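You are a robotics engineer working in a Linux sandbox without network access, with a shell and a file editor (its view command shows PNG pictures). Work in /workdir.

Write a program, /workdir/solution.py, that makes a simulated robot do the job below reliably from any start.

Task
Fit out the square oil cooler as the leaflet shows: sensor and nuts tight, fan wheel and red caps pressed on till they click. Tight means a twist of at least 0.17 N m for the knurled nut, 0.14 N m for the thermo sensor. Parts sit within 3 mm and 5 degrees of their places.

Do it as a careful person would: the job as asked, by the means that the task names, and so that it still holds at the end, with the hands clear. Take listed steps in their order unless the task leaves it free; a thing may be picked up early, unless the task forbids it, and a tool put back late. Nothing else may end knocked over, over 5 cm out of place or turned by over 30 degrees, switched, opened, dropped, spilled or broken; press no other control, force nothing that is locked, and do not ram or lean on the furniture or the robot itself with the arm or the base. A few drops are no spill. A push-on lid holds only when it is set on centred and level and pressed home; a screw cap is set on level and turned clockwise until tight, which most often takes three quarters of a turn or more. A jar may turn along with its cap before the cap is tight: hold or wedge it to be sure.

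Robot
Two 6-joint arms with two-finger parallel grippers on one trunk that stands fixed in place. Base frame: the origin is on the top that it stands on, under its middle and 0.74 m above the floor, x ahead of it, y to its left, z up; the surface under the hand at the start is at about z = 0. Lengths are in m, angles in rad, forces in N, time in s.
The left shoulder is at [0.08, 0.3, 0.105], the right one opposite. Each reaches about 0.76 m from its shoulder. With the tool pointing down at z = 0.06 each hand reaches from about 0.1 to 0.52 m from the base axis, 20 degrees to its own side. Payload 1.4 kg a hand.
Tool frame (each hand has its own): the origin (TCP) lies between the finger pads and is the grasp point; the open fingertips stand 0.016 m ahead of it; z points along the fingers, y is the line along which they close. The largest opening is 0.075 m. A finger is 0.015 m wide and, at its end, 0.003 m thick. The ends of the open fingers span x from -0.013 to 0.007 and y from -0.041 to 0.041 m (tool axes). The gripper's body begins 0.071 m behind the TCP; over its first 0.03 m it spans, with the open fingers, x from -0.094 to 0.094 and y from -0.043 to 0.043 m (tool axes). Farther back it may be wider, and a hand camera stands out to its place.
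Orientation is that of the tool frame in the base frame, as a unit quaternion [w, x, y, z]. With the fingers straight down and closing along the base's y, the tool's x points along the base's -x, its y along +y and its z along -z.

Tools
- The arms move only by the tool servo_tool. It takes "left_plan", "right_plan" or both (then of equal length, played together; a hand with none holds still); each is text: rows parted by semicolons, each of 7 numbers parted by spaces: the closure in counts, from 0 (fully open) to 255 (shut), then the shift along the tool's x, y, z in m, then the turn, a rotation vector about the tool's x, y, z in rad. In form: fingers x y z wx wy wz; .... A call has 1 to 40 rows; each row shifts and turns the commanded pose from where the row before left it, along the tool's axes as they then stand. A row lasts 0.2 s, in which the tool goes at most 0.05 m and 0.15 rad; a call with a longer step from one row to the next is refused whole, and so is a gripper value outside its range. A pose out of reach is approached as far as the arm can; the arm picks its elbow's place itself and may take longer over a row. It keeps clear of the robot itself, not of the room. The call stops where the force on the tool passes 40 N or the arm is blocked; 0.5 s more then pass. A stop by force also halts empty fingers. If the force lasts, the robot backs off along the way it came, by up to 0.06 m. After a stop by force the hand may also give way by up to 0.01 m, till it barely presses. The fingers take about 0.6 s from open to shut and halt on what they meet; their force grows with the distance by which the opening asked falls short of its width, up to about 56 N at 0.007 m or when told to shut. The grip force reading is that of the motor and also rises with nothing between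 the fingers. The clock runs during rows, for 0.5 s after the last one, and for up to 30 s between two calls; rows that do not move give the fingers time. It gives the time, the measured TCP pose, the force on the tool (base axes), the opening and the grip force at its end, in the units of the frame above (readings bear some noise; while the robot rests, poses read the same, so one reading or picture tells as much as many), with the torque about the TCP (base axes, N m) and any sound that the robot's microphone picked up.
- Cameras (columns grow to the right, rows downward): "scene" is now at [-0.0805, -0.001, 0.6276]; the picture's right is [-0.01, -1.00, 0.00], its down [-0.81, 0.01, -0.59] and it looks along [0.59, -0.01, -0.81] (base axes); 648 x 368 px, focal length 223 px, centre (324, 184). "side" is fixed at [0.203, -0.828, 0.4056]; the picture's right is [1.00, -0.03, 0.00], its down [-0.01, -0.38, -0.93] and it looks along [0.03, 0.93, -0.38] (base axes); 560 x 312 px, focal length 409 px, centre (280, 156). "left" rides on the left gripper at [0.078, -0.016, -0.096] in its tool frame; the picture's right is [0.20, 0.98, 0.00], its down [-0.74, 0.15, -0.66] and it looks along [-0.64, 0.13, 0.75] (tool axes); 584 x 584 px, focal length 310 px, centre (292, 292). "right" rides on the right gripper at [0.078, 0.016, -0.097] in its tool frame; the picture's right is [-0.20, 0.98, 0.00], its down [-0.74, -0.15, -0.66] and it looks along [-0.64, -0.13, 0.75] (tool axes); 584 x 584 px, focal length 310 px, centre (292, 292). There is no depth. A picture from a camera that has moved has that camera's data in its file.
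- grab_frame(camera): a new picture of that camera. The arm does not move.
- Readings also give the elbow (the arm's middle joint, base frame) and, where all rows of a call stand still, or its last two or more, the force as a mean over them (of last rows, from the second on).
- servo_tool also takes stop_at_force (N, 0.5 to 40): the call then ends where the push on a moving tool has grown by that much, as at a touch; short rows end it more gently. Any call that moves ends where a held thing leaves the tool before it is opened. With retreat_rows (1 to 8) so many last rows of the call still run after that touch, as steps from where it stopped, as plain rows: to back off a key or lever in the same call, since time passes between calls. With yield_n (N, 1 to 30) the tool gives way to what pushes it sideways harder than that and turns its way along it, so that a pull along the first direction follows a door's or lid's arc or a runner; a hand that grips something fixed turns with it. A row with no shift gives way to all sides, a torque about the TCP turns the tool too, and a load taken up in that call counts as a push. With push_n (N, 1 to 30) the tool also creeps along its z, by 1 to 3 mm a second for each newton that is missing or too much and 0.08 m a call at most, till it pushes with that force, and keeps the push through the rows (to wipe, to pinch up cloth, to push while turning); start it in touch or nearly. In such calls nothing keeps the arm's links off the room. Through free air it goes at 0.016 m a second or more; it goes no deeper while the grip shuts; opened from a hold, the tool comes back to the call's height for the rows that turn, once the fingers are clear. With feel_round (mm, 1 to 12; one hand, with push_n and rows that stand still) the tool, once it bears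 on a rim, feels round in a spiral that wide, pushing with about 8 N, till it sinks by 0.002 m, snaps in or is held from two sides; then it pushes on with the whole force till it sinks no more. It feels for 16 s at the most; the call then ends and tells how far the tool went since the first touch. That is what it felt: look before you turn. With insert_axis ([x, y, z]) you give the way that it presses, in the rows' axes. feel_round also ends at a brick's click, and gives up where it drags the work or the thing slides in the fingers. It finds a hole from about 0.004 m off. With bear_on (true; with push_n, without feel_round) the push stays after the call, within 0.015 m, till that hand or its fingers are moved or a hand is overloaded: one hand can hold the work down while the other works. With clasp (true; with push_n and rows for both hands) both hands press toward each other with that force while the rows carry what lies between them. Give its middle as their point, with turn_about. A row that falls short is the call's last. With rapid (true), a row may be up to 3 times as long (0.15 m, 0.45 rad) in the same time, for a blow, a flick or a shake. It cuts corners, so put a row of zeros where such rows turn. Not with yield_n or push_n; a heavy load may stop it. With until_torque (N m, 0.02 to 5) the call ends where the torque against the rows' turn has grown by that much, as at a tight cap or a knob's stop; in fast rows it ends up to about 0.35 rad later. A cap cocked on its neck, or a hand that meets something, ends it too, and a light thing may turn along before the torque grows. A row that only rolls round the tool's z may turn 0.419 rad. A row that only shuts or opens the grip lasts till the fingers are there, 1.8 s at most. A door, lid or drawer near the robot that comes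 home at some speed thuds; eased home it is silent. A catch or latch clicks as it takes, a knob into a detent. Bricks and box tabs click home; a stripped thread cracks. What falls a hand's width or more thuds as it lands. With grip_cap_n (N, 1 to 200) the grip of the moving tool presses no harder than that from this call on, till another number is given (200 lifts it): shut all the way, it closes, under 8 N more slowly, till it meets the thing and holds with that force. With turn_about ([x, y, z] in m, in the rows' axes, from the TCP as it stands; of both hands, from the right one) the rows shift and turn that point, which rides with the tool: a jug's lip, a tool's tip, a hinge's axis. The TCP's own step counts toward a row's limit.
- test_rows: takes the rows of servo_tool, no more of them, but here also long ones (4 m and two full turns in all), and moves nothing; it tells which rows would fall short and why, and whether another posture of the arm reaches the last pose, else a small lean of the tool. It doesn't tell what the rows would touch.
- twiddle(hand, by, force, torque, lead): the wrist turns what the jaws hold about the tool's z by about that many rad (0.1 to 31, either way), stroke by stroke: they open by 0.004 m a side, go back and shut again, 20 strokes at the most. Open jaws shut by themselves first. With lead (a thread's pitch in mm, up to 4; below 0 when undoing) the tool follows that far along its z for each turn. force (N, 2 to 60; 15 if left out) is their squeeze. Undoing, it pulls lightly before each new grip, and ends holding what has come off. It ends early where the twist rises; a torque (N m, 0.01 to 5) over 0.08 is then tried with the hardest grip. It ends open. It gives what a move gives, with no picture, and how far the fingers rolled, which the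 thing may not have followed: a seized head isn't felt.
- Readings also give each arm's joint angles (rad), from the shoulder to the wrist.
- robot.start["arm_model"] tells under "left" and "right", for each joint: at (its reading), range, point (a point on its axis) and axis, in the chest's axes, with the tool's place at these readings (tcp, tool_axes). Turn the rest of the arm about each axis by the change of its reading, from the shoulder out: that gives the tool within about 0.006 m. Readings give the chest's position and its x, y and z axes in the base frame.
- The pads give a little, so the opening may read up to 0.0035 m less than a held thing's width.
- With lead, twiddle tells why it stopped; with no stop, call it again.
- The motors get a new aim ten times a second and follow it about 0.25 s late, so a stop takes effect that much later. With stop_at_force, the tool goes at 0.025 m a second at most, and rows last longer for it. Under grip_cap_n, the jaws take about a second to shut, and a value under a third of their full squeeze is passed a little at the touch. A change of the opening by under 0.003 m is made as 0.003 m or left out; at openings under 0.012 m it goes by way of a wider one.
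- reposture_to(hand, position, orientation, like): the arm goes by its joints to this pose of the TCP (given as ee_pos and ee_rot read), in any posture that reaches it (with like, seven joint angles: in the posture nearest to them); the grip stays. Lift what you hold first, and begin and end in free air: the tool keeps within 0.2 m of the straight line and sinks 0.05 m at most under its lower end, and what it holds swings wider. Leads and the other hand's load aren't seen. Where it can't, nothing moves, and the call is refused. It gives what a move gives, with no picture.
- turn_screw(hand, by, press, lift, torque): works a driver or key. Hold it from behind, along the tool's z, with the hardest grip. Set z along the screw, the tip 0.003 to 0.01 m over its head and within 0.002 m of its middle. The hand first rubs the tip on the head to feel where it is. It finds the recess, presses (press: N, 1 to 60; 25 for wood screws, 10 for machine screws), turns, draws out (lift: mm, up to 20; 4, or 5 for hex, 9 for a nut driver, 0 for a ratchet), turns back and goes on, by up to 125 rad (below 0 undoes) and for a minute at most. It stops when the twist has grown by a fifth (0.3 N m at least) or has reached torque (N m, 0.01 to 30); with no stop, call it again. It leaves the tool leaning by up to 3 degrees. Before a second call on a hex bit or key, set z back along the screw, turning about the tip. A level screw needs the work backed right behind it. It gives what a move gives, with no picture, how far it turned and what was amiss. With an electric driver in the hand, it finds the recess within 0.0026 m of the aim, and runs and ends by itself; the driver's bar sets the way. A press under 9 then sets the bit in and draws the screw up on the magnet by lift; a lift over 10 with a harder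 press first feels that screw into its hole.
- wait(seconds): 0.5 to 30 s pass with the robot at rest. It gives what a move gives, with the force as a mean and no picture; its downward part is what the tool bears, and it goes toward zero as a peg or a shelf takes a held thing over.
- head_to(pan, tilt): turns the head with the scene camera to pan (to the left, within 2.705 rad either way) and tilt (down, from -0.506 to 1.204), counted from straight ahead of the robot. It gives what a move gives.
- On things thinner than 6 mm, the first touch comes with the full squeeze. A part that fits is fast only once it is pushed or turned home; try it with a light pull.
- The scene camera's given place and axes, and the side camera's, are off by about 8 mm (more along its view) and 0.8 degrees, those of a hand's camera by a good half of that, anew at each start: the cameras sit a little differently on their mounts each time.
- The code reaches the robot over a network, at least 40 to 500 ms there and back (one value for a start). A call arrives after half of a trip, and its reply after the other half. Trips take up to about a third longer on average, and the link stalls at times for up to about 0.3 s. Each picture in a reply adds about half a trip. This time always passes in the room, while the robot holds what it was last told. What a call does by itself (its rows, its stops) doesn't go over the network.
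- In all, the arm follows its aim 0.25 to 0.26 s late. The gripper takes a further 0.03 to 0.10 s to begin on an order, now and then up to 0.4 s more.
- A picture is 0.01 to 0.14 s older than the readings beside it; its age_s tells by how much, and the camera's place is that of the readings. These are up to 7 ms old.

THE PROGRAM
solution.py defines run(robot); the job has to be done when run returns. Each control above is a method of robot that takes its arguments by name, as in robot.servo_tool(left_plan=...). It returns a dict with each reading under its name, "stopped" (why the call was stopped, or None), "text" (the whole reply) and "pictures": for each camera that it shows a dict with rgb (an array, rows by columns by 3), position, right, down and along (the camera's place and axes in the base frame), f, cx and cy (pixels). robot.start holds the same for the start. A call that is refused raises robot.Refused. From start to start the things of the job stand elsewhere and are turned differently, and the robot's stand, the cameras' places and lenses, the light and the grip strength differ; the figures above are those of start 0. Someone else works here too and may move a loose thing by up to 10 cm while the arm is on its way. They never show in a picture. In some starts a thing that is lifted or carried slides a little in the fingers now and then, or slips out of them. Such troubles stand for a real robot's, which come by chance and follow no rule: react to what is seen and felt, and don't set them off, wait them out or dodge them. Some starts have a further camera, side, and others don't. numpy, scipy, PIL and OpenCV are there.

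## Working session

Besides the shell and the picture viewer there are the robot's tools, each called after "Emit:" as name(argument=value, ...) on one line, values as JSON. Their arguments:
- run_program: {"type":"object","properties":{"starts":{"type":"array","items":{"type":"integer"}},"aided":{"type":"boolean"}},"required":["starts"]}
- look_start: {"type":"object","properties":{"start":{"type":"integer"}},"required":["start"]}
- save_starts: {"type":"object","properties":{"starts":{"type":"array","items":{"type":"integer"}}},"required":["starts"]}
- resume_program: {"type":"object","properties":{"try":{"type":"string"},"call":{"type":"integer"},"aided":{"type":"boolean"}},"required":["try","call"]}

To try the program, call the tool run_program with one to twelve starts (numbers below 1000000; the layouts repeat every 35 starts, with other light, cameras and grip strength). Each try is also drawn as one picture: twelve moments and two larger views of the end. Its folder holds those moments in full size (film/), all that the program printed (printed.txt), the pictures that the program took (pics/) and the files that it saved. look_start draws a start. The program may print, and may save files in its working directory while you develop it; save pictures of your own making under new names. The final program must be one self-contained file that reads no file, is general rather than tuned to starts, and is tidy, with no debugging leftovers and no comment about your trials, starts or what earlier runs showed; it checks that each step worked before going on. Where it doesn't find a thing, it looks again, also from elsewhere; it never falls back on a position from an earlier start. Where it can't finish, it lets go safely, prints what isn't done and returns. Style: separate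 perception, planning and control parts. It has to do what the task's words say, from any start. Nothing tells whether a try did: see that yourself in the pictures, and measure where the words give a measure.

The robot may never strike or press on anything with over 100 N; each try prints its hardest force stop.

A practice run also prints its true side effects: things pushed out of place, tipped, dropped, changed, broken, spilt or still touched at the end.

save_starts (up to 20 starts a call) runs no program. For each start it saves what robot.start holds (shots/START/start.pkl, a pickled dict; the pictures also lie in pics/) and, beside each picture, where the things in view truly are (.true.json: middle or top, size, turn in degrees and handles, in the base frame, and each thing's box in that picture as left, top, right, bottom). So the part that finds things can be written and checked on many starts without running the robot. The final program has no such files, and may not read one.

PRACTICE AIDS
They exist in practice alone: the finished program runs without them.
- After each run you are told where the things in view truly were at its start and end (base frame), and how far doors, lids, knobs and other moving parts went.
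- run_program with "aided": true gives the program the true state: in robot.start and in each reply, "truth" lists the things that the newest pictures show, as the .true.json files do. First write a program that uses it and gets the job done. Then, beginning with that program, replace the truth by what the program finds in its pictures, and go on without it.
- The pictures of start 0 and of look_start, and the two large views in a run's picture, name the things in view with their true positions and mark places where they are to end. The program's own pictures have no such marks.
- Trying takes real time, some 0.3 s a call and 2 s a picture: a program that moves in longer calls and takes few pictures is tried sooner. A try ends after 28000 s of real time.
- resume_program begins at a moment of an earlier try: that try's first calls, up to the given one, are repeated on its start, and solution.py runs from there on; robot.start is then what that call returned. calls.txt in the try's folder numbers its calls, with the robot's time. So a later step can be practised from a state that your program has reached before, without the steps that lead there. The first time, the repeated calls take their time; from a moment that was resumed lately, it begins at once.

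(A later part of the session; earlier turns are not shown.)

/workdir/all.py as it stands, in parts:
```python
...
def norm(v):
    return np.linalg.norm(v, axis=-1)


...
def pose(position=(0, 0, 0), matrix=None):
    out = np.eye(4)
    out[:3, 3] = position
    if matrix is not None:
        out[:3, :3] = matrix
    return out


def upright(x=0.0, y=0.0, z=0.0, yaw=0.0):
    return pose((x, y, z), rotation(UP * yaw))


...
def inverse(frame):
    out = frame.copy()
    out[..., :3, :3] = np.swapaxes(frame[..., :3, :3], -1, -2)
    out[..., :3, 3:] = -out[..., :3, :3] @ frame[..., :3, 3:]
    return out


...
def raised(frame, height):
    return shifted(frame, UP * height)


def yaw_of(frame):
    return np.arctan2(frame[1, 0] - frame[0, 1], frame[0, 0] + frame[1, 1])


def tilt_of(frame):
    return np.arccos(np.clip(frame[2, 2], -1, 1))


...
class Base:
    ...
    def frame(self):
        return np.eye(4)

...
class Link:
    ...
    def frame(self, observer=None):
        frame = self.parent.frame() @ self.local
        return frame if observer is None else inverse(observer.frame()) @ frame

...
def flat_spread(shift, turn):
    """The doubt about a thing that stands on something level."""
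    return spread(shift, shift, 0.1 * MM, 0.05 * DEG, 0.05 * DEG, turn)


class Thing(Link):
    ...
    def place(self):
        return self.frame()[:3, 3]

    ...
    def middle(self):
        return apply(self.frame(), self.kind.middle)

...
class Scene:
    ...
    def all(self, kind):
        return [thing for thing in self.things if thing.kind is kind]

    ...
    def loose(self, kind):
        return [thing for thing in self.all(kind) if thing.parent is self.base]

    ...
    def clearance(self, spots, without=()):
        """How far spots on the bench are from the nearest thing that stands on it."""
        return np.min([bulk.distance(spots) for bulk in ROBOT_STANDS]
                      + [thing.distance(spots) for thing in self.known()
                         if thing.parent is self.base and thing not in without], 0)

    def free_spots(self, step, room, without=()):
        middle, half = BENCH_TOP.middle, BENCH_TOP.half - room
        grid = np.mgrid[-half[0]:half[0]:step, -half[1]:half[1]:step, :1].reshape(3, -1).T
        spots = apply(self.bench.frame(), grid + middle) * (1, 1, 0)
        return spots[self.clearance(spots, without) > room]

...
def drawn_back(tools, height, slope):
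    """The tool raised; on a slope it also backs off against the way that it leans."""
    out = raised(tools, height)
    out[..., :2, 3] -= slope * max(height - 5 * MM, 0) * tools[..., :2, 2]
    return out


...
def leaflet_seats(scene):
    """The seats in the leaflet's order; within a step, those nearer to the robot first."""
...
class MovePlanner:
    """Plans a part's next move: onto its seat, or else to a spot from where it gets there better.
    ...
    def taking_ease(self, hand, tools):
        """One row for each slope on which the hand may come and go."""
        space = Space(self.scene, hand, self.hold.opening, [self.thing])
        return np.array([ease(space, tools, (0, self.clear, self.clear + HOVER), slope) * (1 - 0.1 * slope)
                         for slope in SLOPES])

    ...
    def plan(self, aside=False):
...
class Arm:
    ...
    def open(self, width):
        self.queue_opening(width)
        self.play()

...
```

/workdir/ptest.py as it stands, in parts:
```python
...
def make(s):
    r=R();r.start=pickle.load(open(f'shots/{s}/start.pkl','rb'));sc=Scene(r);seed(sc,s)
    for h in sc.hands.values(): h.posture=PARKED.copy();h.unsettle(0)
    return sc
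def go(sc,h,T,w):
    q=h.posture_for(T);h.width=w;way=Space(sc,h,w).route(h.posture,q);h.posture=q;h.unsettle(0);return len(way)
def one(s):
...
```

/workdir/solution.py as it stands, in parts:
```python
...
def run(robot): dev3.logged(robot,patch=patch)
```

```bash
cd /workdir; cat src/k_job.py
```

```text
# ======================================================================================
# The job
# ======================================================================================

class Job:
    def __init__(self, robot):
        self.robot, self.scene = robot, Scene(robot)
        self.arms = {hand: Arm(robot, self.scene, side) for side, hand in self.scene.hands.items()}
        self.chance = np.random.default_rng(0)
        self.seats = []

    # ---- looking ----

    def use(self, hand):
        """The arm of a hand, with the other one out of its way."""
        for other, arm in self.arms.items():
            if other is not hand and norm(other.posture - PARKED) > 0.15:
                arm.travel(PARKED)
        return self.arms.get(hand)

    def survey(self):
        scene = self.scene
        view = scene.view("scene")
        for pan in (0.4, 0.0, 0.8, -0.3):
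            if find_room(view):
                break
            scene.note(self.robot.head_to(pan=pan, tilt=0.9))
            view = scene.look("scene")
        if not find_room(view):
            raise Setback("the bench and its leaflets are not to be seen")
        discover(view)
        for side in BASES:
            scene.view(side).review(1.0)
            discover(scene.view(side))
        self.use(None)
        discover(scene.look("scene"))
        self.find([scene.cooler])
        parts = [thing for thing in scene.things if thing.kind in PARTS]
        self.search(parts, len(parts), 10, Search(scene, self.chance))
        self.seats = leaflet_seats(scene)

    def search(self, things, count, looks, search):
        for _ in range(looks):
            if sum(thing.known for thing in things) >= count:
                break
            hand, posture = search.next_view()
            self.use(hand).travel(posture)
            view = self.scene.look(hand.side)
            view.review(1.0)
            discover(view)
            search.note_view(hand)

    def find(self, things):
        """The handiest of some like things, searched for if need be."""
        if not any(thing.known for thing in things):
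            if things[0].kind.radius > 20 * MM:
                discover(self.scene.look("scene"))
            self.search(things, 1, 12, Search(self.scene, self.chance, things[0]))
        if not any(thing.known for thing in things):
            if things[0] is not self.scene.cooler:
                self.scene.note_fall(things[0])
            raise Setback(f"the {things[0].kind.name} is not to be found")
        return min(things, key=lambda thing: (not thing.known, stretch(self.scene, thing)))

    def look_at_part(self, arm, thing):
        view = self.scene.look(arm.side)
        there = thing.known = not thing.glimpsed and view.locate(thing)
        view.review(0.26, [thing])
        discover(view)
        if not there:
            raise Setback(f"the {thing.kind.name} does not lie as it seemed to")

    def look_at_work(self, arm):
        """Locates the cooler and the large parts on it."""
        scene, view = self.scene, self.scene.look(arm.side)
        parts = [seat.thing for seat in self.seats if seat.done and seat.kind in (SHROUD, MOTOR, GUARD)]
        for thing in [scene.cooler] + parts:
            thing.loosen(spread(0.25 * MM, 0.25 * MM, 0, 0, 0, 0.1 * DEG))
        found = [view.locate(scene.cooler, least=View.FAINT if parts else View.SOME)]
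        found += [view.locate(part, np.zeros((6, 6)), View.FAINT) for part in parts]
        if not any(found):
            scene.cooler.known = False
            raise Setback("the oil cooler is not where it was")
        if not found[0]:
            view.locate(scene.cooler, np.zeros((6, 6)), share=0)    # a single stud may be all that shows
        return view

    def look_at_load(self, arm, seat):
        thing = arm.load
        if seat.entry:
            view = self.look_at_work(arm)
        else:
            view = self.scene.look(arm.side)
            view.review(0.35)
            discover(view)
        pinch = upright(*apply(arm.hand.frame(), PINCH), heading_of(arm.hand.frame()))
        slide = adjoint(inverse(thing.frame()) @ pinch)
        thing.loosen(slide @ spread(*mm(0.3, 0.3, 0.4), *[0.4 * DEG] * 3) @ slide.T)
        leeway = slide @ spread(*mm(1.2, 0.8, 2.5), *np.array([2, 6, 6]) * DEG) @ slide.T
        if not view.locate(thing, leeway, View.FAINT) and seat.entry:
            raise Setback(f"the {thing.kind.name} is not to be seen in the fingers")

    # ---- taking and setting down ----

    def take(self, thing, seat):
        planner = MovePlanner(self.scene, thing, seat)
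        move, hold, clear = planner.plan(), planner.hold, planner.clear
        arm = self.use(move.hand)

        def tool(height):
            return drawn_back(thing.frame() @ move.grip, height, SLOPES[way])

        way = planner.taking_ease(move.hand, thing.frame() @ move.grip[None]).argmax()
        arm.queue_opening(hold.opening)
        arm.travel(arm.posture_for(tool(clear + HOVER)))
        self.look_at_part(arm, thing)
        if not planner.taking_ease(move.hand, tool(0)[None])[way].all():
            raise Setback(f"the {thing.kind.name} needs another grip")
        arm.glide(tool(clear + 3 * MM), 6 * MM)
        self.look_at_part(arm, thing)
        arm.glide(tool(4.5 * MM), 5 * MM)
        arm.close_in(tool(0.7 * MM), 2 * MM)
        if norm(arm.lag()) < 5 * MM:
            arm.shut(hold.force)
        if abs(move.hand.width - hold.width) > 4.5 * MM:
            arm.open(hold.opening)
            arm.rise(clear + HOVER, 0, SLOPES[way])
            raise Setback(f"the fingers did not get hold of the {thing.kind.name}")
        perched = thing.middle[2] > 40 * MM
        thing.pass_to(move.hand)
        nudge = adjoint(inverse(thing.local) @ pose(PINCH))
        turn = 3 * DEG * bool(thing.kind.folds or thing.tipped)
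        thing.loosen(nudge @ spread(*mm(0.8, 1.5, 0.8), 1 * DEG + turn * thing.tipped, 1 * DEG, turn) @ nudge.T)
        arm.rise(clear + HOVER, 0, SLOPES[way] * (not perched))
        if perched:
            arm.withdraw()

    def set_down(self, move):
        arm, seat = self.arms[move.hand], move.seat
        thing = arm.load

        def tool(height):
            return raised(seat.frame() @ move.attitude, height) @ inverse(thing.local)

        arm.travel(arm.posture_for(tool(seat.entry + HOVER)))
        self.look_at_load(arm, seat)
        if seat.entry:
            arm.clicked = False
            self.enter(arm, seat, tool)
            self.leave_on_seat(arm, seat, tool)
        else:
            self.leave_on_bench(arm, seat, tool)

    def leave_on_bench(self, arm, spot, tool):
        thing, hold = arm.load, HOLDS[spot.kind]
        if self.scene.clearance(spot.place) < thing.kind.radius + 3 * MM:
            raise Setback("the spot on the bench is not free")
        arm.glide(tool(5 * MM), 5 * MM)
        arm.glide(tool(-2.5 * MM), 3 * MM)
        height = arm.lag()[2] - 2.5 * MM
        if height > 6 * MM:
            raise Setback(f"the {thing.kind.name} does not reach the bench")
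        arm.glide(tool(height), 8 * MM, 0)
        if thing.tipped:
            rest = upright(*thing.middle[:2], 0, np.arctan2(*thing.frame()[1::-1, 2])) @ thing.kind.rests[0]
        else:
            rest = upright(*thing.place[:2], 0, yaw_of(thing.frame()))
        thing.put(self.scene.base, rest, np.zeros((6, 6)))
        thing.loosen(thing.drift(4 * MM, 3 * DEG))
        thing.fallen = thing.tipped
        arm.open(hold.width + 10 * MM)
        arm.rise(max(thing.kind.height - hold.height, thing.kind.radius * thing.tipped) + 15 * MM, 0.7)
        self.look_at_part(arm, thing)

    def enter(self, arm, seat, tool):
        """Leads the held part down its guide. Where it catches at the top, wiggles it, then aims anew."""
        thing, length, axes = arm.load, seat.entry - seat.stop, turned(2, heading_of(tool(0)))

        def below(height):
            offset = seat.offset(thing)[:3, 3]
            return offset[2] < height and norm(offset[:2]) < 4 * MM

        def threaded():
            return seat.kind not in ON_STUDS or arm.slack(9 * MM * axes[:3, 0]) < 5.5 * MM

        arm.glide(tool(seat.entry + 10 * MM), 4 * MM)
        for nudge in apply(axes, mm((0, 0, 0), (-1.2, 0, 0), (1, 0, 0), (-2.6, 0, 0), (-0.5, 1.4, 0),
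                                    (-0.5, -1.4, 0), (2.4, 0, 0))):
            arm.glide(shifted(tool(seat.entry + 5 * MM), nudge), 1.7 * MM)
            self.look_at_load(arm, seat)
            arm.glide(shifted(tool(seat.entry + 2 * MM), nudge), 1.2 * MM)
            arm.glide(shifted(tool(seat.entry - 6.5 * MM), nudge), 1.4 * MM, 0.5)
            if not below(seat.entry - min(7 * MM, length) / 2):
                arm.queue_poses([shifted(tool(seat.entry - 6.5 * MM), nudge + wiggle)
                                 for wiggle in [*ring(0.7, 0, 6), *ring(1.3, 0, 10), 0]])
                arm.play()
            if below(seat.entry - min(7 * MM, length) / 2) and threaded():
                arm.glide(tool(seat.stop - 2.5 * MM), 5 * MM, 0)
                if below(seat.stop + 1 * MM + 0.28 * length):
                    return
            arm.glide(tool(seat.entry + 10 * MM), 6 * MM, 0)
        raise Setback(f"the {thing.kind.name} does not go on")

    def leave_on_seat(self, arm, seat, tool):
        """Lets go and draws back. A part that needs no fastening is checked at once."""
        kind, height = seat.kind, seat.offset(arm.load)[2, 3]
        arm.glide(tool(height), 8 * MM, 0)
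        seat.receive(arm.load)
        arm.open(HOLDS[kind].width + 10 * MM)
        arm.rise(max(seat.entry - height, kind.height) - HOLDS[kind].height + 15 * MM, 0.7)
        if kind in PRESSED and arm.clicked:
            seat.fasten()
        elif kind is SPACER:
            self.watch_slide(arm, seat)
        elif kind not in PRESSED and kind not in PITCHES:
            self.inspect(arm, seat)
            seat.done = True

    def look_at_seat(self, arm, seat):
        leeway = spread(*mm(1, 1, 5), 2 * DEG, 2 * DEG, 20 * DEG)
        if seat.kind not in ON_STUDS and seat.kind not in PITCHES:
            leeway = spread(*mm(2, 2, 6), 4 * DEG, 4 * DEG, 10 * DEG)
        return self.look_at_work(arm).locate(seat.thing, leeway, View.FAINT)

    def watch_slide(self, arm, seat):
        """A spacer slides down the last of its stud by itself, at times slowly."""
        for _ in range(4):
            if not self.look_at_seat(arm, seat) or seat.offset(seat.thing)[2, 3] < 3 * MM:
                break
            self.scene.note(self.robot.wait(seconds=4))
        seat.receive(seat.thing)
        seat.done = True

    def inspect(self, arm, seat):
        """A part that is not seen on its seat counts as fallen."""
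        seen = self.look_at_seat(arm, seat)
        if not (seen and seat.holds(seat.thing)):
            self.unseat(seat, seen)

    def unseat(self, seat, seen):
        self.scene.note_fall(seat.thing)
        seat.thing.known, seat.thing = seen, None
        raise Setback(f"the {seat.kind.name} is not home")

    # ---- pressing ----

    def press(self, seat):
        """Presses on a part with shut fingers, ever harder, until it clicks."""
        move = plan_press(self.scene, seat, self.chance)
        arm = self.use(move.hand)

        def tool(height):
            return raised(seat.frame() @ move.grip, seat.stop + height)

        arm.queue_opening(0)
        arm.travel(arm.posture_for(tool(HOVER)))
        arm.glide(tool(10 * MM), 4 * MM)
        self.inspect(arm, seat)
        arm.clicked = False
        arm.glide(tool(3 * MM), 2 * MM)
        arm.glide(tool(-2 * MM), 2 * MM)
        touch = arm.wanted
        for force in (9, 15, 21, 26, 30, 33):
            if arm.bear_down(touch, force)["stopped"] or arm.clicked:
                break
        arm.bear_down(touch, 0)
        arm.glide(tool(HOVER), 8 * MM, 0)
        if not arm.clicked:
            raise Setback(f"the {seat.kind.name} does not click")
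        seat.fasten()

    # ---- screwing ----

    def tighten(self, seat):
        """Turns a part down its thread stroke by stroke, until it withstands a slow, firm twist."""
        thing, hold, swing = seat.thing, HOLDS[seat.kind], plan_swing(self.scene, seat)
        arm, pitch, opening = self.use(swing.hand), PITCHES[seat.kind], hold.width + 10 * MM
        clear = seat.kind.height - hold.height + HOVER

        def tool(heading, above=0.0):
            height = np.clip(seat.offset(thing)[2, 3], 0, seat.stop) + above
            return seat.frame() @ tool_over(hold.point(swing.lean) + UP * height, heading, swing.lean)

        def heading():
            middle = (swing.first + swing.last) / 2
            return middle + yaw_of(swing.hand.frame() @ inverse(tool(middle)))

        def regrip(force):
            start = swing.first
            if seat.kind.folds:
                start -= (start - yaw_of(seat.offset(thing)) - 30 * DEG) % (60 * DEG)
            arm.queue_poses(tool(line_of(heading(), start, 0.3), 1 * MM), 3)
            arm.queue_poses([tool(start)])
            arm.shut(force)
            if swing.hand.width < hold.width - 5 * MM:
                if not (seen or seat.wound):
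                    self.unseat(seat, False)
                raise Setback(f"the fingers missed the {seat.kind.name}")

        def stroke(headings, torque):
            start = heading()
            arm.queue_poses(tool(headings, -2 * MM), 3)
            stopped = arm.play(until_torque=torque)["stopped"] or ""
            angle = heading() - start
            seat.wound -= angle
            height = max(0, seat.offset(thing)[2, 3] + pitch * angle / (2 * np.pi))
            thing.local = upright(*seat.place + UP * height, heading() - 30 * DEG)
            thing.loosen(spread(0, 0, 0.3 * MM, 0, 0, 5 * DEG))
            arm.queue_opening(opening)
            return stopped

        def run_down():
            """Briskly while the thread is sure to run free, then gently."""
            start = heading()
            free = np.clip(start + seat.wound - length + 0.9, swing.last, start)
            return stroke(np.r_[line_of(start, free, 0.24), line_of(free, swing.last, 0.09)], 0.22)

        arm.queue_opening(opening)
        arm.travel(arm.posture_for(tool(swing.home, clear)))
        seen = self.look_at_seat(arm, seat)
        arm.glide(tool(swing.home, clear - 10 * MM), 5 * MM)
        arm.glide(tool(swing.home, 1 * MM), 5 * MM)
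        arm.trim(0.6)
        length, tight = 2 * np.pi * seat.stop / pitch, False
        strokes = int((max(length - seat.wound, 0) + 6) / (swing.first - swing.last - 0.4)) + 3
        while strokes and not tight:
            regrip(25)
            strokes -= 1
            if run_down() or not strokes:
                arm.play()
                self.look_at_seat(arm, seat)
                arm.trim(1)
                regrip(45)
                tight = "torque" in stroke(line_of(heading(), heading() - 0.5, 0.025), 0.33)
                arm.play()
                arm.trim(1)
        arm.queue_poses(tool(line_of(heading(), swing.home, 0.14), 1 * MM))
        arm.glide(tool(swing.home, clear), 8 * MM, 0)
        seat.done = self.look_at_seat(arm, seat) and seat.offset(thing)[2, 3] < 2.5 * MM and tight
        if not seat.done:
            raise Setback(f"the {seat.kind.name} is not tight")

    # ---- the whole ----

    def advance(self, seat, aside):
        """Does the next thing that a seat needs."""
        scene = self.scene
        self.find([scene.cooler])
        held = [arm.load for arm in self.arms.values() if arm.load]
        if held:
            self.set_down(MovePlanner(scene, held[0], seat).plan(aside))
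        elif seat.thing and seat.kind in PITCHES:
            self.tighten(seat)
        elif seat.thing and seat.kind in PRESSED:
            self.press(seat)
        elif seat.thing:
            seat.done = True
        else:
            loose = scene.loose(seat.kind)
            thing = self.find([thing for thing in loose if thing.fallen] or loose)
            if seat.holds(thing):
                seat.receive(thing)
            else:
                self.take(thing, seat)

    def fit(self, seat):
        in_a_row, trouble = 0, None
        for _ in range(40):
            try:
                self.advance(seat, in_a_row >= 2)
                in_a_row = 0
            except Setback as setback:
                print(f"Trying again: {setback}.")
                in_a_row, trouble = in_a_row + 1, setback
                for arm in self.arms.values():
                    arm.withdraw()
            if seat.done:
                return
            if in_a_row > 6:
                break
        raise trouble or Setback(f"the {seat.kind.name} does not get to its place")

    def finish(self):
        """Sets down what is still held, and takes the hands away."""
        for arm in self.arms.values():
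            if arm.load:
                seat = next(seat for seat in self.seats if not seat.done)
                self.set_down(MovePlanner(self.scene, arm.load, seat).plan(aside=True))
        self.use(None)


def run(robot):
    job = Job(robot)
    try:
        job.survey()
        for seat in job.seats:
            job.fit(seat)
    except (Setback, robot.Refused) as setback:
        print(f"Giving up: {setback}.")
    try:
        job.finish()
    except (Setback, robot.Refused) as setback:
        print(f"The hands are not clear: {setback}.")
    missing = [seat.kind.name for seat in job.seats if not seat.done] if job.seats else ["everything"]
    print("Not done: " + ", ".join(missing) + "." if missing else "The oil cooler is fitted out.")
```

```bash
cd /workdir; cat ptest.py; cat fake.py; cat dev3.py; cat dev2.py; cat solution.py; cat /tmp/bash_jobs.1000/b401c0741306/rc; cat /tmp/bash_jobs.1000/b401c0741306/stdout | cut -c1-260
```

```text
"""plans the whole job on every layout, kinematically"""
import os;os.environ['OMP_NUM_THREADS']=os.environ['OPENBLAS_NUM_THREADS']='1'
from dev2 import *
from multiprocessing import Pool
class R: pass
def make(s):
    r=R();r.start=pickle.load(open(f'shots/{s}/start.pkl','rb'));sc=Scene(r);seed(sc,s)
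    for h in sc.hands.values(): h.posture=PARKED.copy();h.unsettle(0)
    return sc
def go(sc,h,T,w):
    q=h.posture_for(T);h.width=w;way=Space(sc,h,w).route(h.posture,q);h.posture=q;h.unsettle(0);return len(way)
def one(s):
    sc=make(s);out=[];t0=time.time()
    for seat in leaflet_seats(sc):
        loose=[t for t in sc.all(seat.kind) if t.parent is sc.base and t.known]
        if not loose: out.append('?');continue
        t=min(loose,key=lambda t:stretch(sc,t));txt=seat.kind.name.split()[1][:2];hold=HOLDS[t.kind]
        try:
            for _ in range(4):
                p=MovePlanner(sc,t,seat);m=p.plan();txt+='%s%d'%(m.hand.side[0].upper(),180.5-tilt_of(m.grip)/DEG);h=m.hand
                go(sc,h,drawn_back(t.frame()@m.grip,p.clear+HOVER,SLOPES[p.taking_ease(h,(t.frame()@m.grip)[None]).argmax()]),hold.opening)
                t.put(h,inverse(m.grip),flat_spread(0,0));m=MovePlanner(sc,t,seat).plan()
                go(sc,h,raised(m.seat.frame()@m.attitude,m.seat.entry+HOVER)@m.grip,hold.width)
                t.put(m.seat.host,upright(*m.seat.place,yaw_of(m.attitude)),flat_spread(0,0))
                if m.seat is seat: break
            else: txt+=' LOOP'
            seat.thing=t
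            if t.kind in PITCHES: w=plan_swing(sc,seat);txt+='/%d'%((w.first-w.last)/DEG/10+.5)
        except Setback as e:
            txt+=' FAIL(%s %s)'%(str(e)[:16],np.round(t.place[:2],2));t.put(seat.host,pose(seat.place),flat_spread(0,0))
            for h in sc.hands.values(): h.posture=PARKED.copy()
        out.append(txt)
    return '%d %.0fs '%(s,time.time()-t0)+' '.join(x for x in out if re.search(r'[LR].*[LR]|[LR](2[5-9]|[3-5]\d)|FAIL|LOOP|/\d$|\?',x))
if __name__=='__main__':
    for l in Pool(2).imap(one,eval(sys.argv[1]) if sys.argv[1:] else range(35)): print(l)
"""dry run: ideal kinematics, start pictures only"""
import sys,os,pickle;sys.path.insert(0,'/workdir')
from lib import *
class Fake:
    class Refused(Exception): pass
    def __init__(s,n):
        s.start=pickle.load(open(f'/workdir/shots/{n}/start.pkl','rb'));s.r=dict(s.start,stopped=None,text='')
        s.T={h:pose(s.r[h+'_ee_pos'],Rotation.from_quat(np.roll(s.r[h+'_ee_rot'],-1)).as_matrix()) for h in BASES}
    def servo_tool(s,**k):
        for h in BASES:
            for row in filter(None,k.get(h+'_plan','').split(';')):
                v=np.array(row.split(),float);p=3 if k.get('rapid') else 1;assert norm(v[1:4])<.05*p and norm(v[4:])<.15*p
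                s.T[h]=s.T[h]@from_twist(v[1:]);s.r['time']+=.2;s.r[h+'_width']=max(.075*(1-v[0]/255),getattr(s,'w',0))
            s.r[h+'_ee_pos']=list(s.T[h][:3,3]);s.r[h+'_ee_rot']=np.roll(Rotation.from_matrix(s.T[h][:3,:3]).as_quat(),1)
        s.r['time']+=.8;return dict(s.r)
    def grab_frame(s,camera): return dict(s.r)
    def head_to(s,**k): return dict(s.r)
if __name__=='__main__':
    import solution;os.makedirs('/tmp/x_start0',exist_ok=True);os.chdir('/tmp/x_start0');solution.run(Fake(0))
"""runs the program (src/*.py) with logging"""
from dev2 import *
import builtins
def logged(robot,M=lib,patch=None):
    log=Log(robot);log.Refused=robot.Refused;hook(log,M)
    def wrap_(cls,name,desc):
        f=getattr(cls,name)
        def g(self,*a,**k):
            log.say(name.upper(),desc(self,*a,**k));return f(self,*a,**k)
        setattr(cls,name,g)
    J=M.Job;ini=J.__init__
    def init(self,r): ini(self,r);log.arms={a.side:a for a in self.arms.values()};log.job=self
    J.__init__=init
    wrap_(J,'take',lambda s,t,seat:t.kind.name+' '+fmt(t.frame())+' real %d cpu %d'%(time.time()-log.t0,time.process_time()))
    wrap_(J,'search',lambda s,ts,*a:[t.kind.name for t in ts if not t.known][:3])
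    wrap_(J,'leave_on_seat',lambda s,arm,seat,t:fmt(seat.offset(arm.load)))
    sl=M.Arm.slack
    def slack(s,p): r=sl(s,p);log.say('SLACK %.1f'%(r/MM));return r
    M.Arm.slack=slack
    wrap_(J,'press',lambda s,seat:seat.kind.name)
    pl=M.MovePlanner.plan
    def plan(self,*a,**k):
        t=time.process_time();m=pl(self,*a,**k);log.say('PLAN',m.hand.side,'score %.2f lean %.0f'%(m.score,180-tilt_of(m.grip)/DEG),'seat' if m.seat.entry else 'RELAY',np.round(m.seat.place*1e3),'cpu %.1f'%(time.process_time()-t));return m
    M.MovePlanner.plan=plan
    ps=M.plan_swing
    def ps2(*a):
        w=ps(*a);log.say('SWING',w.hand.side,'lean %.0f arc %.0f'%(w.lean/DEG,(w.first-w.last)/DEG));return w
    M.plan_swing=ps2
    gl=M.Arm.glide
    def glide(self,*a,**k):
        r=gl(self,*a,**k);log.say('   lag',np.round(self.lag()*1e3,1));return r
    M.Arm.glide=glide
    ds=M.Finder.discover
    def discover(self,*a,**k):
        b=set(self.scene.known());r=ds(self,*a,**k)
        for t in self.scene.known():
            if t not in b: log.say('    FOUND',t.kind.name,fmt(t.frame()),tfmt(true_of(log,t)))
        return r
    M.Finder.discover=discover
    ff=M.FallFinder.find
    def find(self):
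        t=time.process_time();ff(self);x=self.thing;log.say('    FALLFIND',x.kind.name,*([fmt(x.frame()),np.round(x.middle*1e3),'T%.0f'%(tilt_of(x.frame())/DEG),x.glimpsed] if x.known else ['none']),tfmt(true_of(log,x)),'cpu %.1f'%(time.process_time()-t))
    M.FallFinder.find=find
    def pr(*a): log.say('PRINT',*a);builtins.print(*a)
    M.print=pr
    if patch: patch(M,log)
    try: M.run(log)
    finally: log.save()
"""development harness: logging robot wrapper, truth seeding"""
import sys,pickle,re,os,time,json,glob
sys.path.insert(0,'/workdir')
import lib
from lib import *
NAMES={'square oil cooler':COOLER,**{k.name:k for k in PARTS+CLUTTER}}
class Log:
    def __init__(s,robot):
        s.robot=robot;s.start=robot.start;s.f=open('out.txt','w');s.n=0;s.views=[];s.scene=None;s.truth=robot.start.get('truth');s.t0=time.time();s.arms={};s.last=robot.start;s.calls=[]
    def say(s,*a): print(*a,file=s.f,flush=True)
    def __getattr__(s,name):
        def call(**k):
            r=getattr(s.robot,name)(**k);s.n+=1
            if r.get('truth'): s.truth=r['truth']
            s.calls.append((s.n,name,k,{a:b for a,b in r.items() if a not in('pictures','truth')},{h:a.aim for h,a in s.arms.items()}))
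            if name=='grab_frame' and 'heard' in r['text']: s.say('HEARD',r['text'])
            if name=='grab_frame': s.say(f'#{s.n} pic {k["camera"]} view',len(s.views));s.pic=r['pictures'][k['camera']];s.reply={a:b for a,b in {**getattr(s,'last'),**r}.items() if a not in('pictures','truth')};return r
            s.last=r;h=k.get('hand') or ('right' if 'right_plan' in k else 'left')
            known=('time','left_','right_','chest','head','left joints','right joints','stops so')
            extra=[l for l in r['text'].split('\n') if not l.startswith(known)]
            o={a:(round(b,3) if isinstance(b,float) else b) for a,b in k.items() if not a.endswith('plan') and a!='hand'}
            s.say(f'#{s.n} t{r["time"]:.0f}',h[0],name[:5],k.get(h+'_plan','').count(';')+1,o or '','p',np.round(np.array(r[h+'_ee_pos'])*1e3,1),'F',r[h+'_wrist_force'],r[h+'_ft_torque'],'w',round(r[h+'_width']*1e3,1),r[h+'_grip_force'],extra or '')
            return r
        return call
    def save(s): pickle.dump(s.calls,open('calls.pkl','wb'));pickle.dump(s.start,open('start.pkl','wb'));pickle.dump(s.views,open('views.pkl','wb'));print('calls',s.n,'views',len(s.views),'real s',round(time.time()-s.t0))
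def fmt(T):
    return '(%.1f %.1f %.1f | tilt %.1f %.1f yaw %.1f)'%(*T[:3,3]/MM,T[0,2]/DEG,T[1,2]/DEG,yaw_of(T)/DEG)
def true_of(log,thing,place=None):
    place=thing.place if place is None else place
    c=[t for t in log.truth or [] if NAMES.get(t['name']) is thing.kind]
    if not c: return None
    return min(c,key=lambda t:norm(np.array(t['centre'])-place))
def tfmt(t): return t and 'true %s z%s tilt %s yaw %s'%(np.array(t['centre'][:2])*1e3,np.array(t['foot_top_z'])*1e3,t['tilt'],t['yaw'])
def hook(log,M=lib):
    if not hasattr(M,'_orig'): M._orig=(M.Scene.look,M.View.match,M.View.locate)
    look,match,locate=M._orig
    def look2(self,name):
        v=look(self,name)
        v.rec=dict(reply=log.reply,n=log.n,name=name,pic=log.pic,cam=v.camera.frame(),fits=[],truth=log.truth,hands={h:(H.posture,H.width,H.frame()) for h,H in self.hands.items()},things=[(t.kind.name,t.frame()) for t in self.things if t.known]);log.views.append(v.rec);return v
    def match2(self,thing,*a,**k):
        g=thing.frame(self.camera);d=thing.doubt(self.camera);f=match(self,thing,*a,**k);self.last=f
        if hasattr(self,'rec'): self.rec['fits'].append(dict(kind=thing.kind.name,guess=g,cov=d,frame=f.frame,support=f.support,share=f.share,held=isinstance(thing.parent,M.Hand),tool=inverse(self.camera.local),others=[(t.kind.name,t.frame(self.camera)) for t in self.scene.things if t.known and t is not thing]))
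        return f
    def locate2(self,thing,*a,**k):
        self.last=None;g=thing.frame(self.camera);ok=locate(self,thing,*a,**k);f=self.last
        if f is not None and f.share>0: log.say('    %s %s sup %.2f share %.2f sur %.1f d%s'%(thing.kind.name,'ok' if ok else 'NO',f.support,f.share,f.surprise,np.round(to_twist(inverse(g)@thing.frame(self.camera))[:3]/MM,1)),fmt(thing.frame()),tfmt(true_of(log,thing)) or '')
        if hasattr(self,'rec'): self.rec['cam']=self.camera.frame()
        return ok
    M.Scene.look,M.View.match,M.View.locate=look2,match2,locate2
def start_no(): return int(re.search(r'start(\d+)',os.getcwd()).group(1))
YL=dict(enumerate(np.array([55,55,65,75,55,65,60,75,65,75,65,65,65,70,60,65,55,65,55,75,55,55,60,65,55,65,95,70,75,75,75,60,60,65,65])/100))
def seed(scene,s):
    T={}
    for f in glob.glob(f'/workdir/shots/{s%35}/pics/*.true.json'):
        for t in json.load(open(f))['things']: T[(t['name'],tuple(t['centre']))]=t
    for t in T.values():
        k=NAMES.get(t['name'])
        if k: [x for x in scene.all(k) if not x.known][0].put(scene.base,upright(*t['centre'][:2],0,(t['yaw']+13*(k is WHEEL))*DEG),flat_spread(1*MM,1*DEG if k.folds else 1e-4))
    y=YL.get(s%35,.55)
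    scene.all(BENCH)[0].put(scene.base,upright(-.05*(s%35 in(14,27)),y),flat_spread(0,0))
    for l,(x,dy) in zip(scene.all(LEAFLET),json.load(open('/workdir/leaf.json'))[str(s%35)]): l.put(scene.base,upright(x,y+dy),flat_spread(0,0))
def begin(robot,seeded=True):
    log=Log(robot);hook(log);scene=Scene(log);arms={h:Arm(log,scene,h) for h in BASES}
    if seeded: seed(scene,start_no())
    for h,H in scene.hands.items(): log.say('calib',h,scene.calibrate(H,Picture(robot.start['pictures'][h])))
    return log,scene,arms
import sys; sys.path.insert(0,'/workdir')
import dev3
def patch(M,log):
    t=M.Job.tighten
    def tighten(self,seat):
        if seat.kind is M.NUT and seat is not self.seats[-4]: seat.done=True
        else: t(self,seat)
    M.Job.tighten=tighten
def run(robot): dev3.logged(robot,patch=patch)cat: /tmp/bash_jobs.1000/b401c0741306/rc: No such file or directory
```

```bash
cd /workdir; ps aux | grep ptest | head -5; kill -- -$(cat /tmp/bash_jobs.1000/b401c0741306/pid); sleep 1; cat > prof.py <<'E'
import cProfile,pstats,sys
import ptest
s=int(sys.argv[1])
cProfile.run('print(ptest.one(s))','/tmp/p.out')
pstats.Stats('/tmp/p.out').sort_stats('cumtime').print_stats(22)
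E
timeout 280 python3 prof.py 0 | cut -c1-170 | grep -v '^$'
```

```text
agent     6733  0.0  0.0   4320  2652 ?        S    13:16   0:00 grep ptest
0 17s guR25 nuR0L10/24
Thu Dec 24 13:16:26 2026    /tmp/p.out
         2174536 function calls (2167276 primitive calls) in 16.788 seconds
   Ordered by: cumulative time
   List reduced from 569 to 22 due to restriction <22>
   ncalls  tottime  percall  cumtime  percall filename:lineno(function)
        1    0.000    0.000   16.789   16.789 {built-in method builtins.exec}
        1    0.000    0.000   16.789   16.789 <string>:1(<module>)
        1    0.002    0.002   16.788   16.788 /workdir/ptest.py:12(one)
      325    0.118    0.000   13.499    0.042 /workdir/all.py:1505(ease)
       32    0.000    0.000   13.137    0.411 /workdir/all.py:1694(plan)
     1131    2.421    0.002   13.056    0.012 /workdir/all.py:1387(gaps)
       54    0.013    0.000   10.717    0.198 /workdir/all.py:1613(taking_ease)
       51    0.006    0.000   10.632    0.208 /workdir/all.py:1619(options)
     2262    4.185    0.002    4.702    0.002 /workdir/all.py:1391(to_balls)
     4524    4.407    0.001    4.437    0.001 /workdir/all.py:1396(<genexpr>)
       35    0.001    0.000    4.096    0.117 /workdir/all.py:1640(seating)
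2917/2842    0.002    0.000    3.465    0.001 {built-in method builtins.max}
    44/35    0.000    0.000    3.464    0.099 /workdir/all.py:1598(best_move)
        3    0.000    0.000    3.463    1.154 /workdir/all.py:1672(standing)
       32    0.001    0.000    2.557    0.080 /workdir/ptest.py:10(go)
       57    0.005    0.000    2.457    0.043 /workdir/all.py:1632(setting)
       32    0.006    0.000    2.444    0.076 /workdir/all.py:1411(route)
       32    0.062    0.002    2.237    0.070 /workdir/all.py:1436(shortest_way)
      421    0.049    0.000    2.082    0.005 /workdir/all.py:946(posture_for)
      821    0.026    0.000    1.927    0.002 /workdir/all.py:1418(clear)
     4841    1.011    0.000    1.923    0.000 /workdir/all.py:144(link_frames)
      789    0.003    0.000    1.893    0.002 /workdir/all.py:1430(<lambda>)
```

```bash
cd /workdir; (python3 -u ptest.py > ptest.out 2>&1 &) ; cat > lint.py <<'E'
"""poor man's pyflakes on all.py"""
import ast,builtins,dis,types,re,collections
import lib,numpy as np
src=open('all.py').read();tree=ast.parse(src);code=compile(src,'all.py','exec');G={};exec(code,G)
used=set()
def walk(c):
    ins=list(dis.get_instructions(c))
    for i in ins:
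        if i.opname in('LOAD_GLOBAL','LOAD_NAME'):
            used.add(i.argval)
            if i.opname=='LOAD_GLOBAL' and i.argval not in G and not hasattr(builtins,i.argval): print('undefined',i.argval,i.positions.lineno)
    for k in c.co_consts:
        if isinstance(k,types.CodeType): walk(k)
walk(code)
print('unused globals',[g for g in G if g not in used and not g.startswith('__')])
stored={n.attr for n in ast.walk(tree) if isinstance(n,ast.Attribute) and isinstance(n.ctx,ast.Store)}
for c in ast.walk(tree):
    if isinstance(c,ast.ClassDef):
        for n in c.body:
            if isinstance(n,ast.FunctionDef): stored.add(n.name)
            else: stored|={x.id for x in ast.walk(n) if isinstance(x,ast.Name) and isinstance(x.ctx,ast.Store)}
loaded={n.attr for n in ast.walk(tree) if isinstance(n,ast.Attribute) and isinstance(n.ctx,ast.Load) and not(isinstance(n.value,ast.Name) and n.value.id in('np','cv2'))}
print('unknown attrs',sorted(a for a in loaded-stored if not any(hasattr(t,a) for t in(np.ndarray,list,dict,set,str,np.linalg,np.random.Generator,G['Rotation']))))
print('unused attrs',sorted(a for a in stored-loaded if not a.startswith('__')))
for f in ast.walk(tree):
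    if isinstance(f,ast.FunctionDef):
        st={n.id for n in ast.walk(f) if isinstance(n,ast.Name) and isinstance(n.ctx,ast.Store)}|{a.arg for a in f.args.args};ld={n.id for n in ast.walk(f) if isinstance(n,ast.Name) and isinstance(n.ctx,ast.Load)}
        if st-ld-{'_','self'}: print('unused in',f.name,st-ld-{'_','self'})
print('long',[i+1 for i,l in enumerate(src.split('\n')) if len(l)>120],'lines',src.count('\n'))
E
python3 lint.py
```

```text
unused globals ['turn_between', 'run']
unknown attrs ['Refused', 'default_rng', 'equations', 'grab_frame', 'groupby', 'head_to', 'product', 'query_pairs', 'servo_tool', 'start', 'wait']
unused attrs ['squeeze', 'torque']
unused in strokes {'eye'}
unused in hides {'eye', 'points'}
unused in hides {'eye', 'points'}
unused in hides {'eye', 'points'}
unused in strokes {'eye'}
long [958, 1116, 1408, 1557, 1645, 1778] lines 2352
```

```bash
cd /workdir; ls runs | tr '\n' ' '; grep -n -B1 'slipped' runs/*/out.txt | cut -c1-260 | head -40; cat lg.sh ctx.sh
```

```text
003_start0 004_start0 005_start1 005_start10 005_start6 006_start14 007_start16 008_start0 008_start16 008_start6 008_start8 009_start27 009_start8 010_start13 010_start27 010_start8 011_start27 012_start13 013_start13 014_start13 015_start0 015_start1 015_start14 015_start16 015_start2 015_start26 015_start27 015_start3 015_start4 015_start5 015_start6 015_start7 016_start0 016_start1 016_start3 016_start6 017_start0 018_start0 019_start0 019_start1 019_start11 019_start12 019_start14 019_start19 019_start27 019_start29 019_start6 019_start7 019_start8 019_start9 runs/016_start0/out.txt-525-#231 t436 l servo 20  p [428.4 263.9 213.7] F [0.0, -0.9, 0.9] [0.02, 0.0, 0.05] w 17.2 0.1 ['stopped in row 6 (left hand): the held thing left the tool; the commanded pose is now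 the measured one']
runs/016_start0/out.txt:526:PRINT Trying again: the fan motor slipped out of the fingers.
--
runs/016_start3/out.txt-517-#227 t451 l servo 5  p [209.1 598.4  99.7] F [0.1, 0.0, 0.1] [0.0, 0.01, 0.02] w 0.0 41.9 ['stopped in row 5 (left hand): the held thing left the tool; the commanded pose is now the measured one']
runs/016_start3/out.txt:518:PRINT Trying again: the fan shroud slipped out of the fingers.
--
runs/019_start27/out.txt-1035-#496 t1014 l servo 10  p [335.  313.7 199.1] F [-0.3, 0.8, -2.5] [-0.07, -0.03, -0.02] w 8.0 0.1 ['stopped in row 9 (left hand): the held thing left the tool; the commanded pose is now the measured one']
runs/019_start27/out.txt:1036:PRINT Trying again: the knurled nut slipped out of the fingers.
--
runs/019_start27/out.txt-1559-#713 t1404 l servo 4  p [343.4 311.7 171.8] F [-0.1, 0.8, -0.7] [0.02, 0.01, 0.01] w 0.0 4.4 ['stopped in row 4 (left hand): the held thing left the tool; the commanded pose is now the measured one']
runs/019_start27/out.txt:1560:PRINT Trying again: the knurled nut slipped out of the fingers.
--
runs/019_start7/out.txt-596-#289 t577 l servo 33  p [553.2 655.2 152.8] F [0.5, 0.3, -0.2] [0.02, 0.03, -0.01] w 0.0 40.5 ['stopped in row 5 (left hand): the held thing left the tool; the commanded pose is now the measured one']
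runs/019_start7/out.txt:597:PRINT Trying again: the fan wheel slipped out of the fingers.
#!/bin/bash
# lg.sh run from to  : compact log
sed -n "/$2/,/${3:-ZZZZ}/p" runs/$1/out.txt | sed -E 's/; the commanded.*//; s/ +/ /g; s/ servo//; s/, /,/g; s/\[ /[/g; s/\| tilt/t/; s/ yaw [-0-9.]+$//; s/.until_torque.:/T/; s/,.rapid.: True//; s/.grip_cap_n.:/G/; s/\((left|right) hand\)//; s/pic (l|r)[a-z]+ view/view/; s/ sup / /; s/share //' | sed -z 's/\n lag/ lag/g; s/\(view [0-9]*\)\n/\1/g' | cut -c1-${W:-170}
#!/bin/bash
# ctx.sh run pattern nth before [after] : compact log round the nth match
n=$(grep -n "$2" runs/$1/out.txt | sed -n "${3}p" | cut -d: -f1)
sed -n "$((n-$4)),$((n+${5:-0}))p" runs/$1/out.txt | grep -vE "${X:-^    (oil cooler|fan shroud|fan motor|fan guard) (ok|NO)}" | sed -E 's/; the commanded.*//; s/ +/ /g; s/ servo//; s/, /,/g; s/\[ /[/g; s/\| tilt/t/; s/ yaw [-0-9.]+$//; s/.until_torque.:/T/; s/,.rapid.: True//; s/.grip_cap_n.:/G/; s/\((left|right) hand\)//; s/pic (l|r)[a-z]+ view/view/; s/ sup / /; s/share //; s/\] \[[-0-9.,]+\] w/] w/; s/ t[0-9]+ / /' | sed -z 's/\n lag/ lag/g; s/\(view [0-9]*\)\n/\1/g' | cut -c1-${W:-170}
```

```bash
cd /workdir; cat > ttest.py <<'E'
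"""plans the righting of tipped parts, kinematically"""
from ptest import *
def one(a):
    s,name,ri=a;sc=make(s);rng=np.random.default_rng(s*7+ri);kind=globals()[name];t0=time.time()
    seats=leaflet_seats(sc);seat=next(x for x in seats if x.kind is kind)
    for x in seats[:seats.index(seat)]:
        l=[t for t in sc.loose(x.kind)];l[0].put(x.host,pose(x.place),flat_spread(0,0))
    t=sc.all(kind)[0];sp=sc.free_spots(.01,kind.radius+.004,[t]);u=rng.uniform();aim=t.place*u+sc.cooler.place*(1-u)+rng.normal(0,.04,3)
    spot=sp[norm(sp-aim).argmin()];t.put(sc.base,upright(*spot,rng.uniform(0,7))@kind.rests[ri],flat_spread(0,0));t.fallen=True
    txt='%d %s T%.0f clr%.0f r%.2f:'%(s,name,tilt_of(t.frame())/DEG,sc.clearance(spot,[t])/MM,min(norm((spot-b)[:2]) for b in BASES.values()))
    try:
        for _ in range(6):
            p=MovePlanner(sc,t,seat);m=p.plan();h=m.hand;txt+=' %s%d(s%d)'%(h.side[0].upper(),180.5-tilt_of(m.grip)/DEG,180.5-tilt_of(t.frame()@m.grip)/DEG)
            go(sc,h,drawn_back(t.frame()@m.grip,p.clear+HOVER,SLOPES[p.taking_ease(h,(t.frame()@m.grip)[None]).argmax()]),p.hold.opening)
            t.put(h,inverse(m.grip),flat_spread(0,0));m=MovePlanner(sc,t,seat).plan()
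            T=m.seat.frame()@m.attitude;go(sc,h,raised(T,m.seat.entry+HOVER)@m.grip,p.hold.width)
            txt+='>T%.0f(s%d)'%(tilt_of(T)/DEG,180.5-tilt_of(T@m.grip)/DEG)
            if m.seat is seat: txt+=' seat';break
            t.put(sc.base,T,flat_spread(0,0))
            t.put(sc.base,upright(*t.middle[:2],0,np.arctan2(*T[1::-1,2]))@kind.rests[0] if t.tipped else upright(*t.place[:2],0,yaw_of(T)),flat_spread(0,0));t.fallen=t.tipped
        else: txt+=' LOOP'
    except Setback as e: txt+=' FAIL '+str(e)[:24]
    return txt+' %.0fs'%(time.time()-t0)
if __name__=='__main__':
    jobs=[(s,n,r) for n in sys.argv[2].split(',') for r in range(len(globals()[n].rests)) for s in eval(sys.argv[1])]
    for l in Pool(2).imap(one,jobs): print(l,flush=True)
E
sleep 420; cat ptest.out
```

```text
0 16s guR25 nuR0L10/24
1 21s spR30L15 nuR0L10/20 nuR0L10/23
2 60s spR0L10 spR0L10 spR20L10 whL30L5 nuR25L10/23
3 23s spR5L10 spR20L10 whL35L5 nuR10L10/19
4 30s spR5L10 spR5L10 spR30R10 nuR40R10/18
5 50s spR25L10 whL30L5 nuR0L15/14 nuR15L10/24 nuR0L10/23 nuR20L10/23
6 37s seR30L5/16 spR0L10 spR5L15 nuR5L10/21 nuR0L10/23 nuR25L15/15
7 78s seR45L0/13 whL55L5 nuR20L10/24 nuR35L10/24
8 30s spR0L10 spR0L10 spR40L10 nuR10L10/23
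9 28s spR49L10 spR25L10 whL35L5 nuR25L10/20
10 40s seR20L0/14 spR5L10 spR10L10 nuR0L10/23 nuR0L10/23 nuR0L10/18
11 89s caL20L5 spL25 spR5L10 spR10L10 spR5L10 nuL20/8 nuR51L10/23
12 32s spR0L10 spR0L10 whL25L5 nuR0L10/24 nuR5L10/23 nuR45L10/19
13 39s spR35L10 nuR10L10/23
14 34s spR47R15 spR0L15 spR35L15 nuR0L10/24 nuR30L15/16
15 34s spR30L10 spR5L10 nuR5L10/23 nuR25L10/18
16 54s spR10L10 spR0L10 nuR5L10/19
17 38s spR5L10 spR0L10 spR5L10 whL25L5 nuR10L10/23 nuR0L10/23 nuR25L10/20
```

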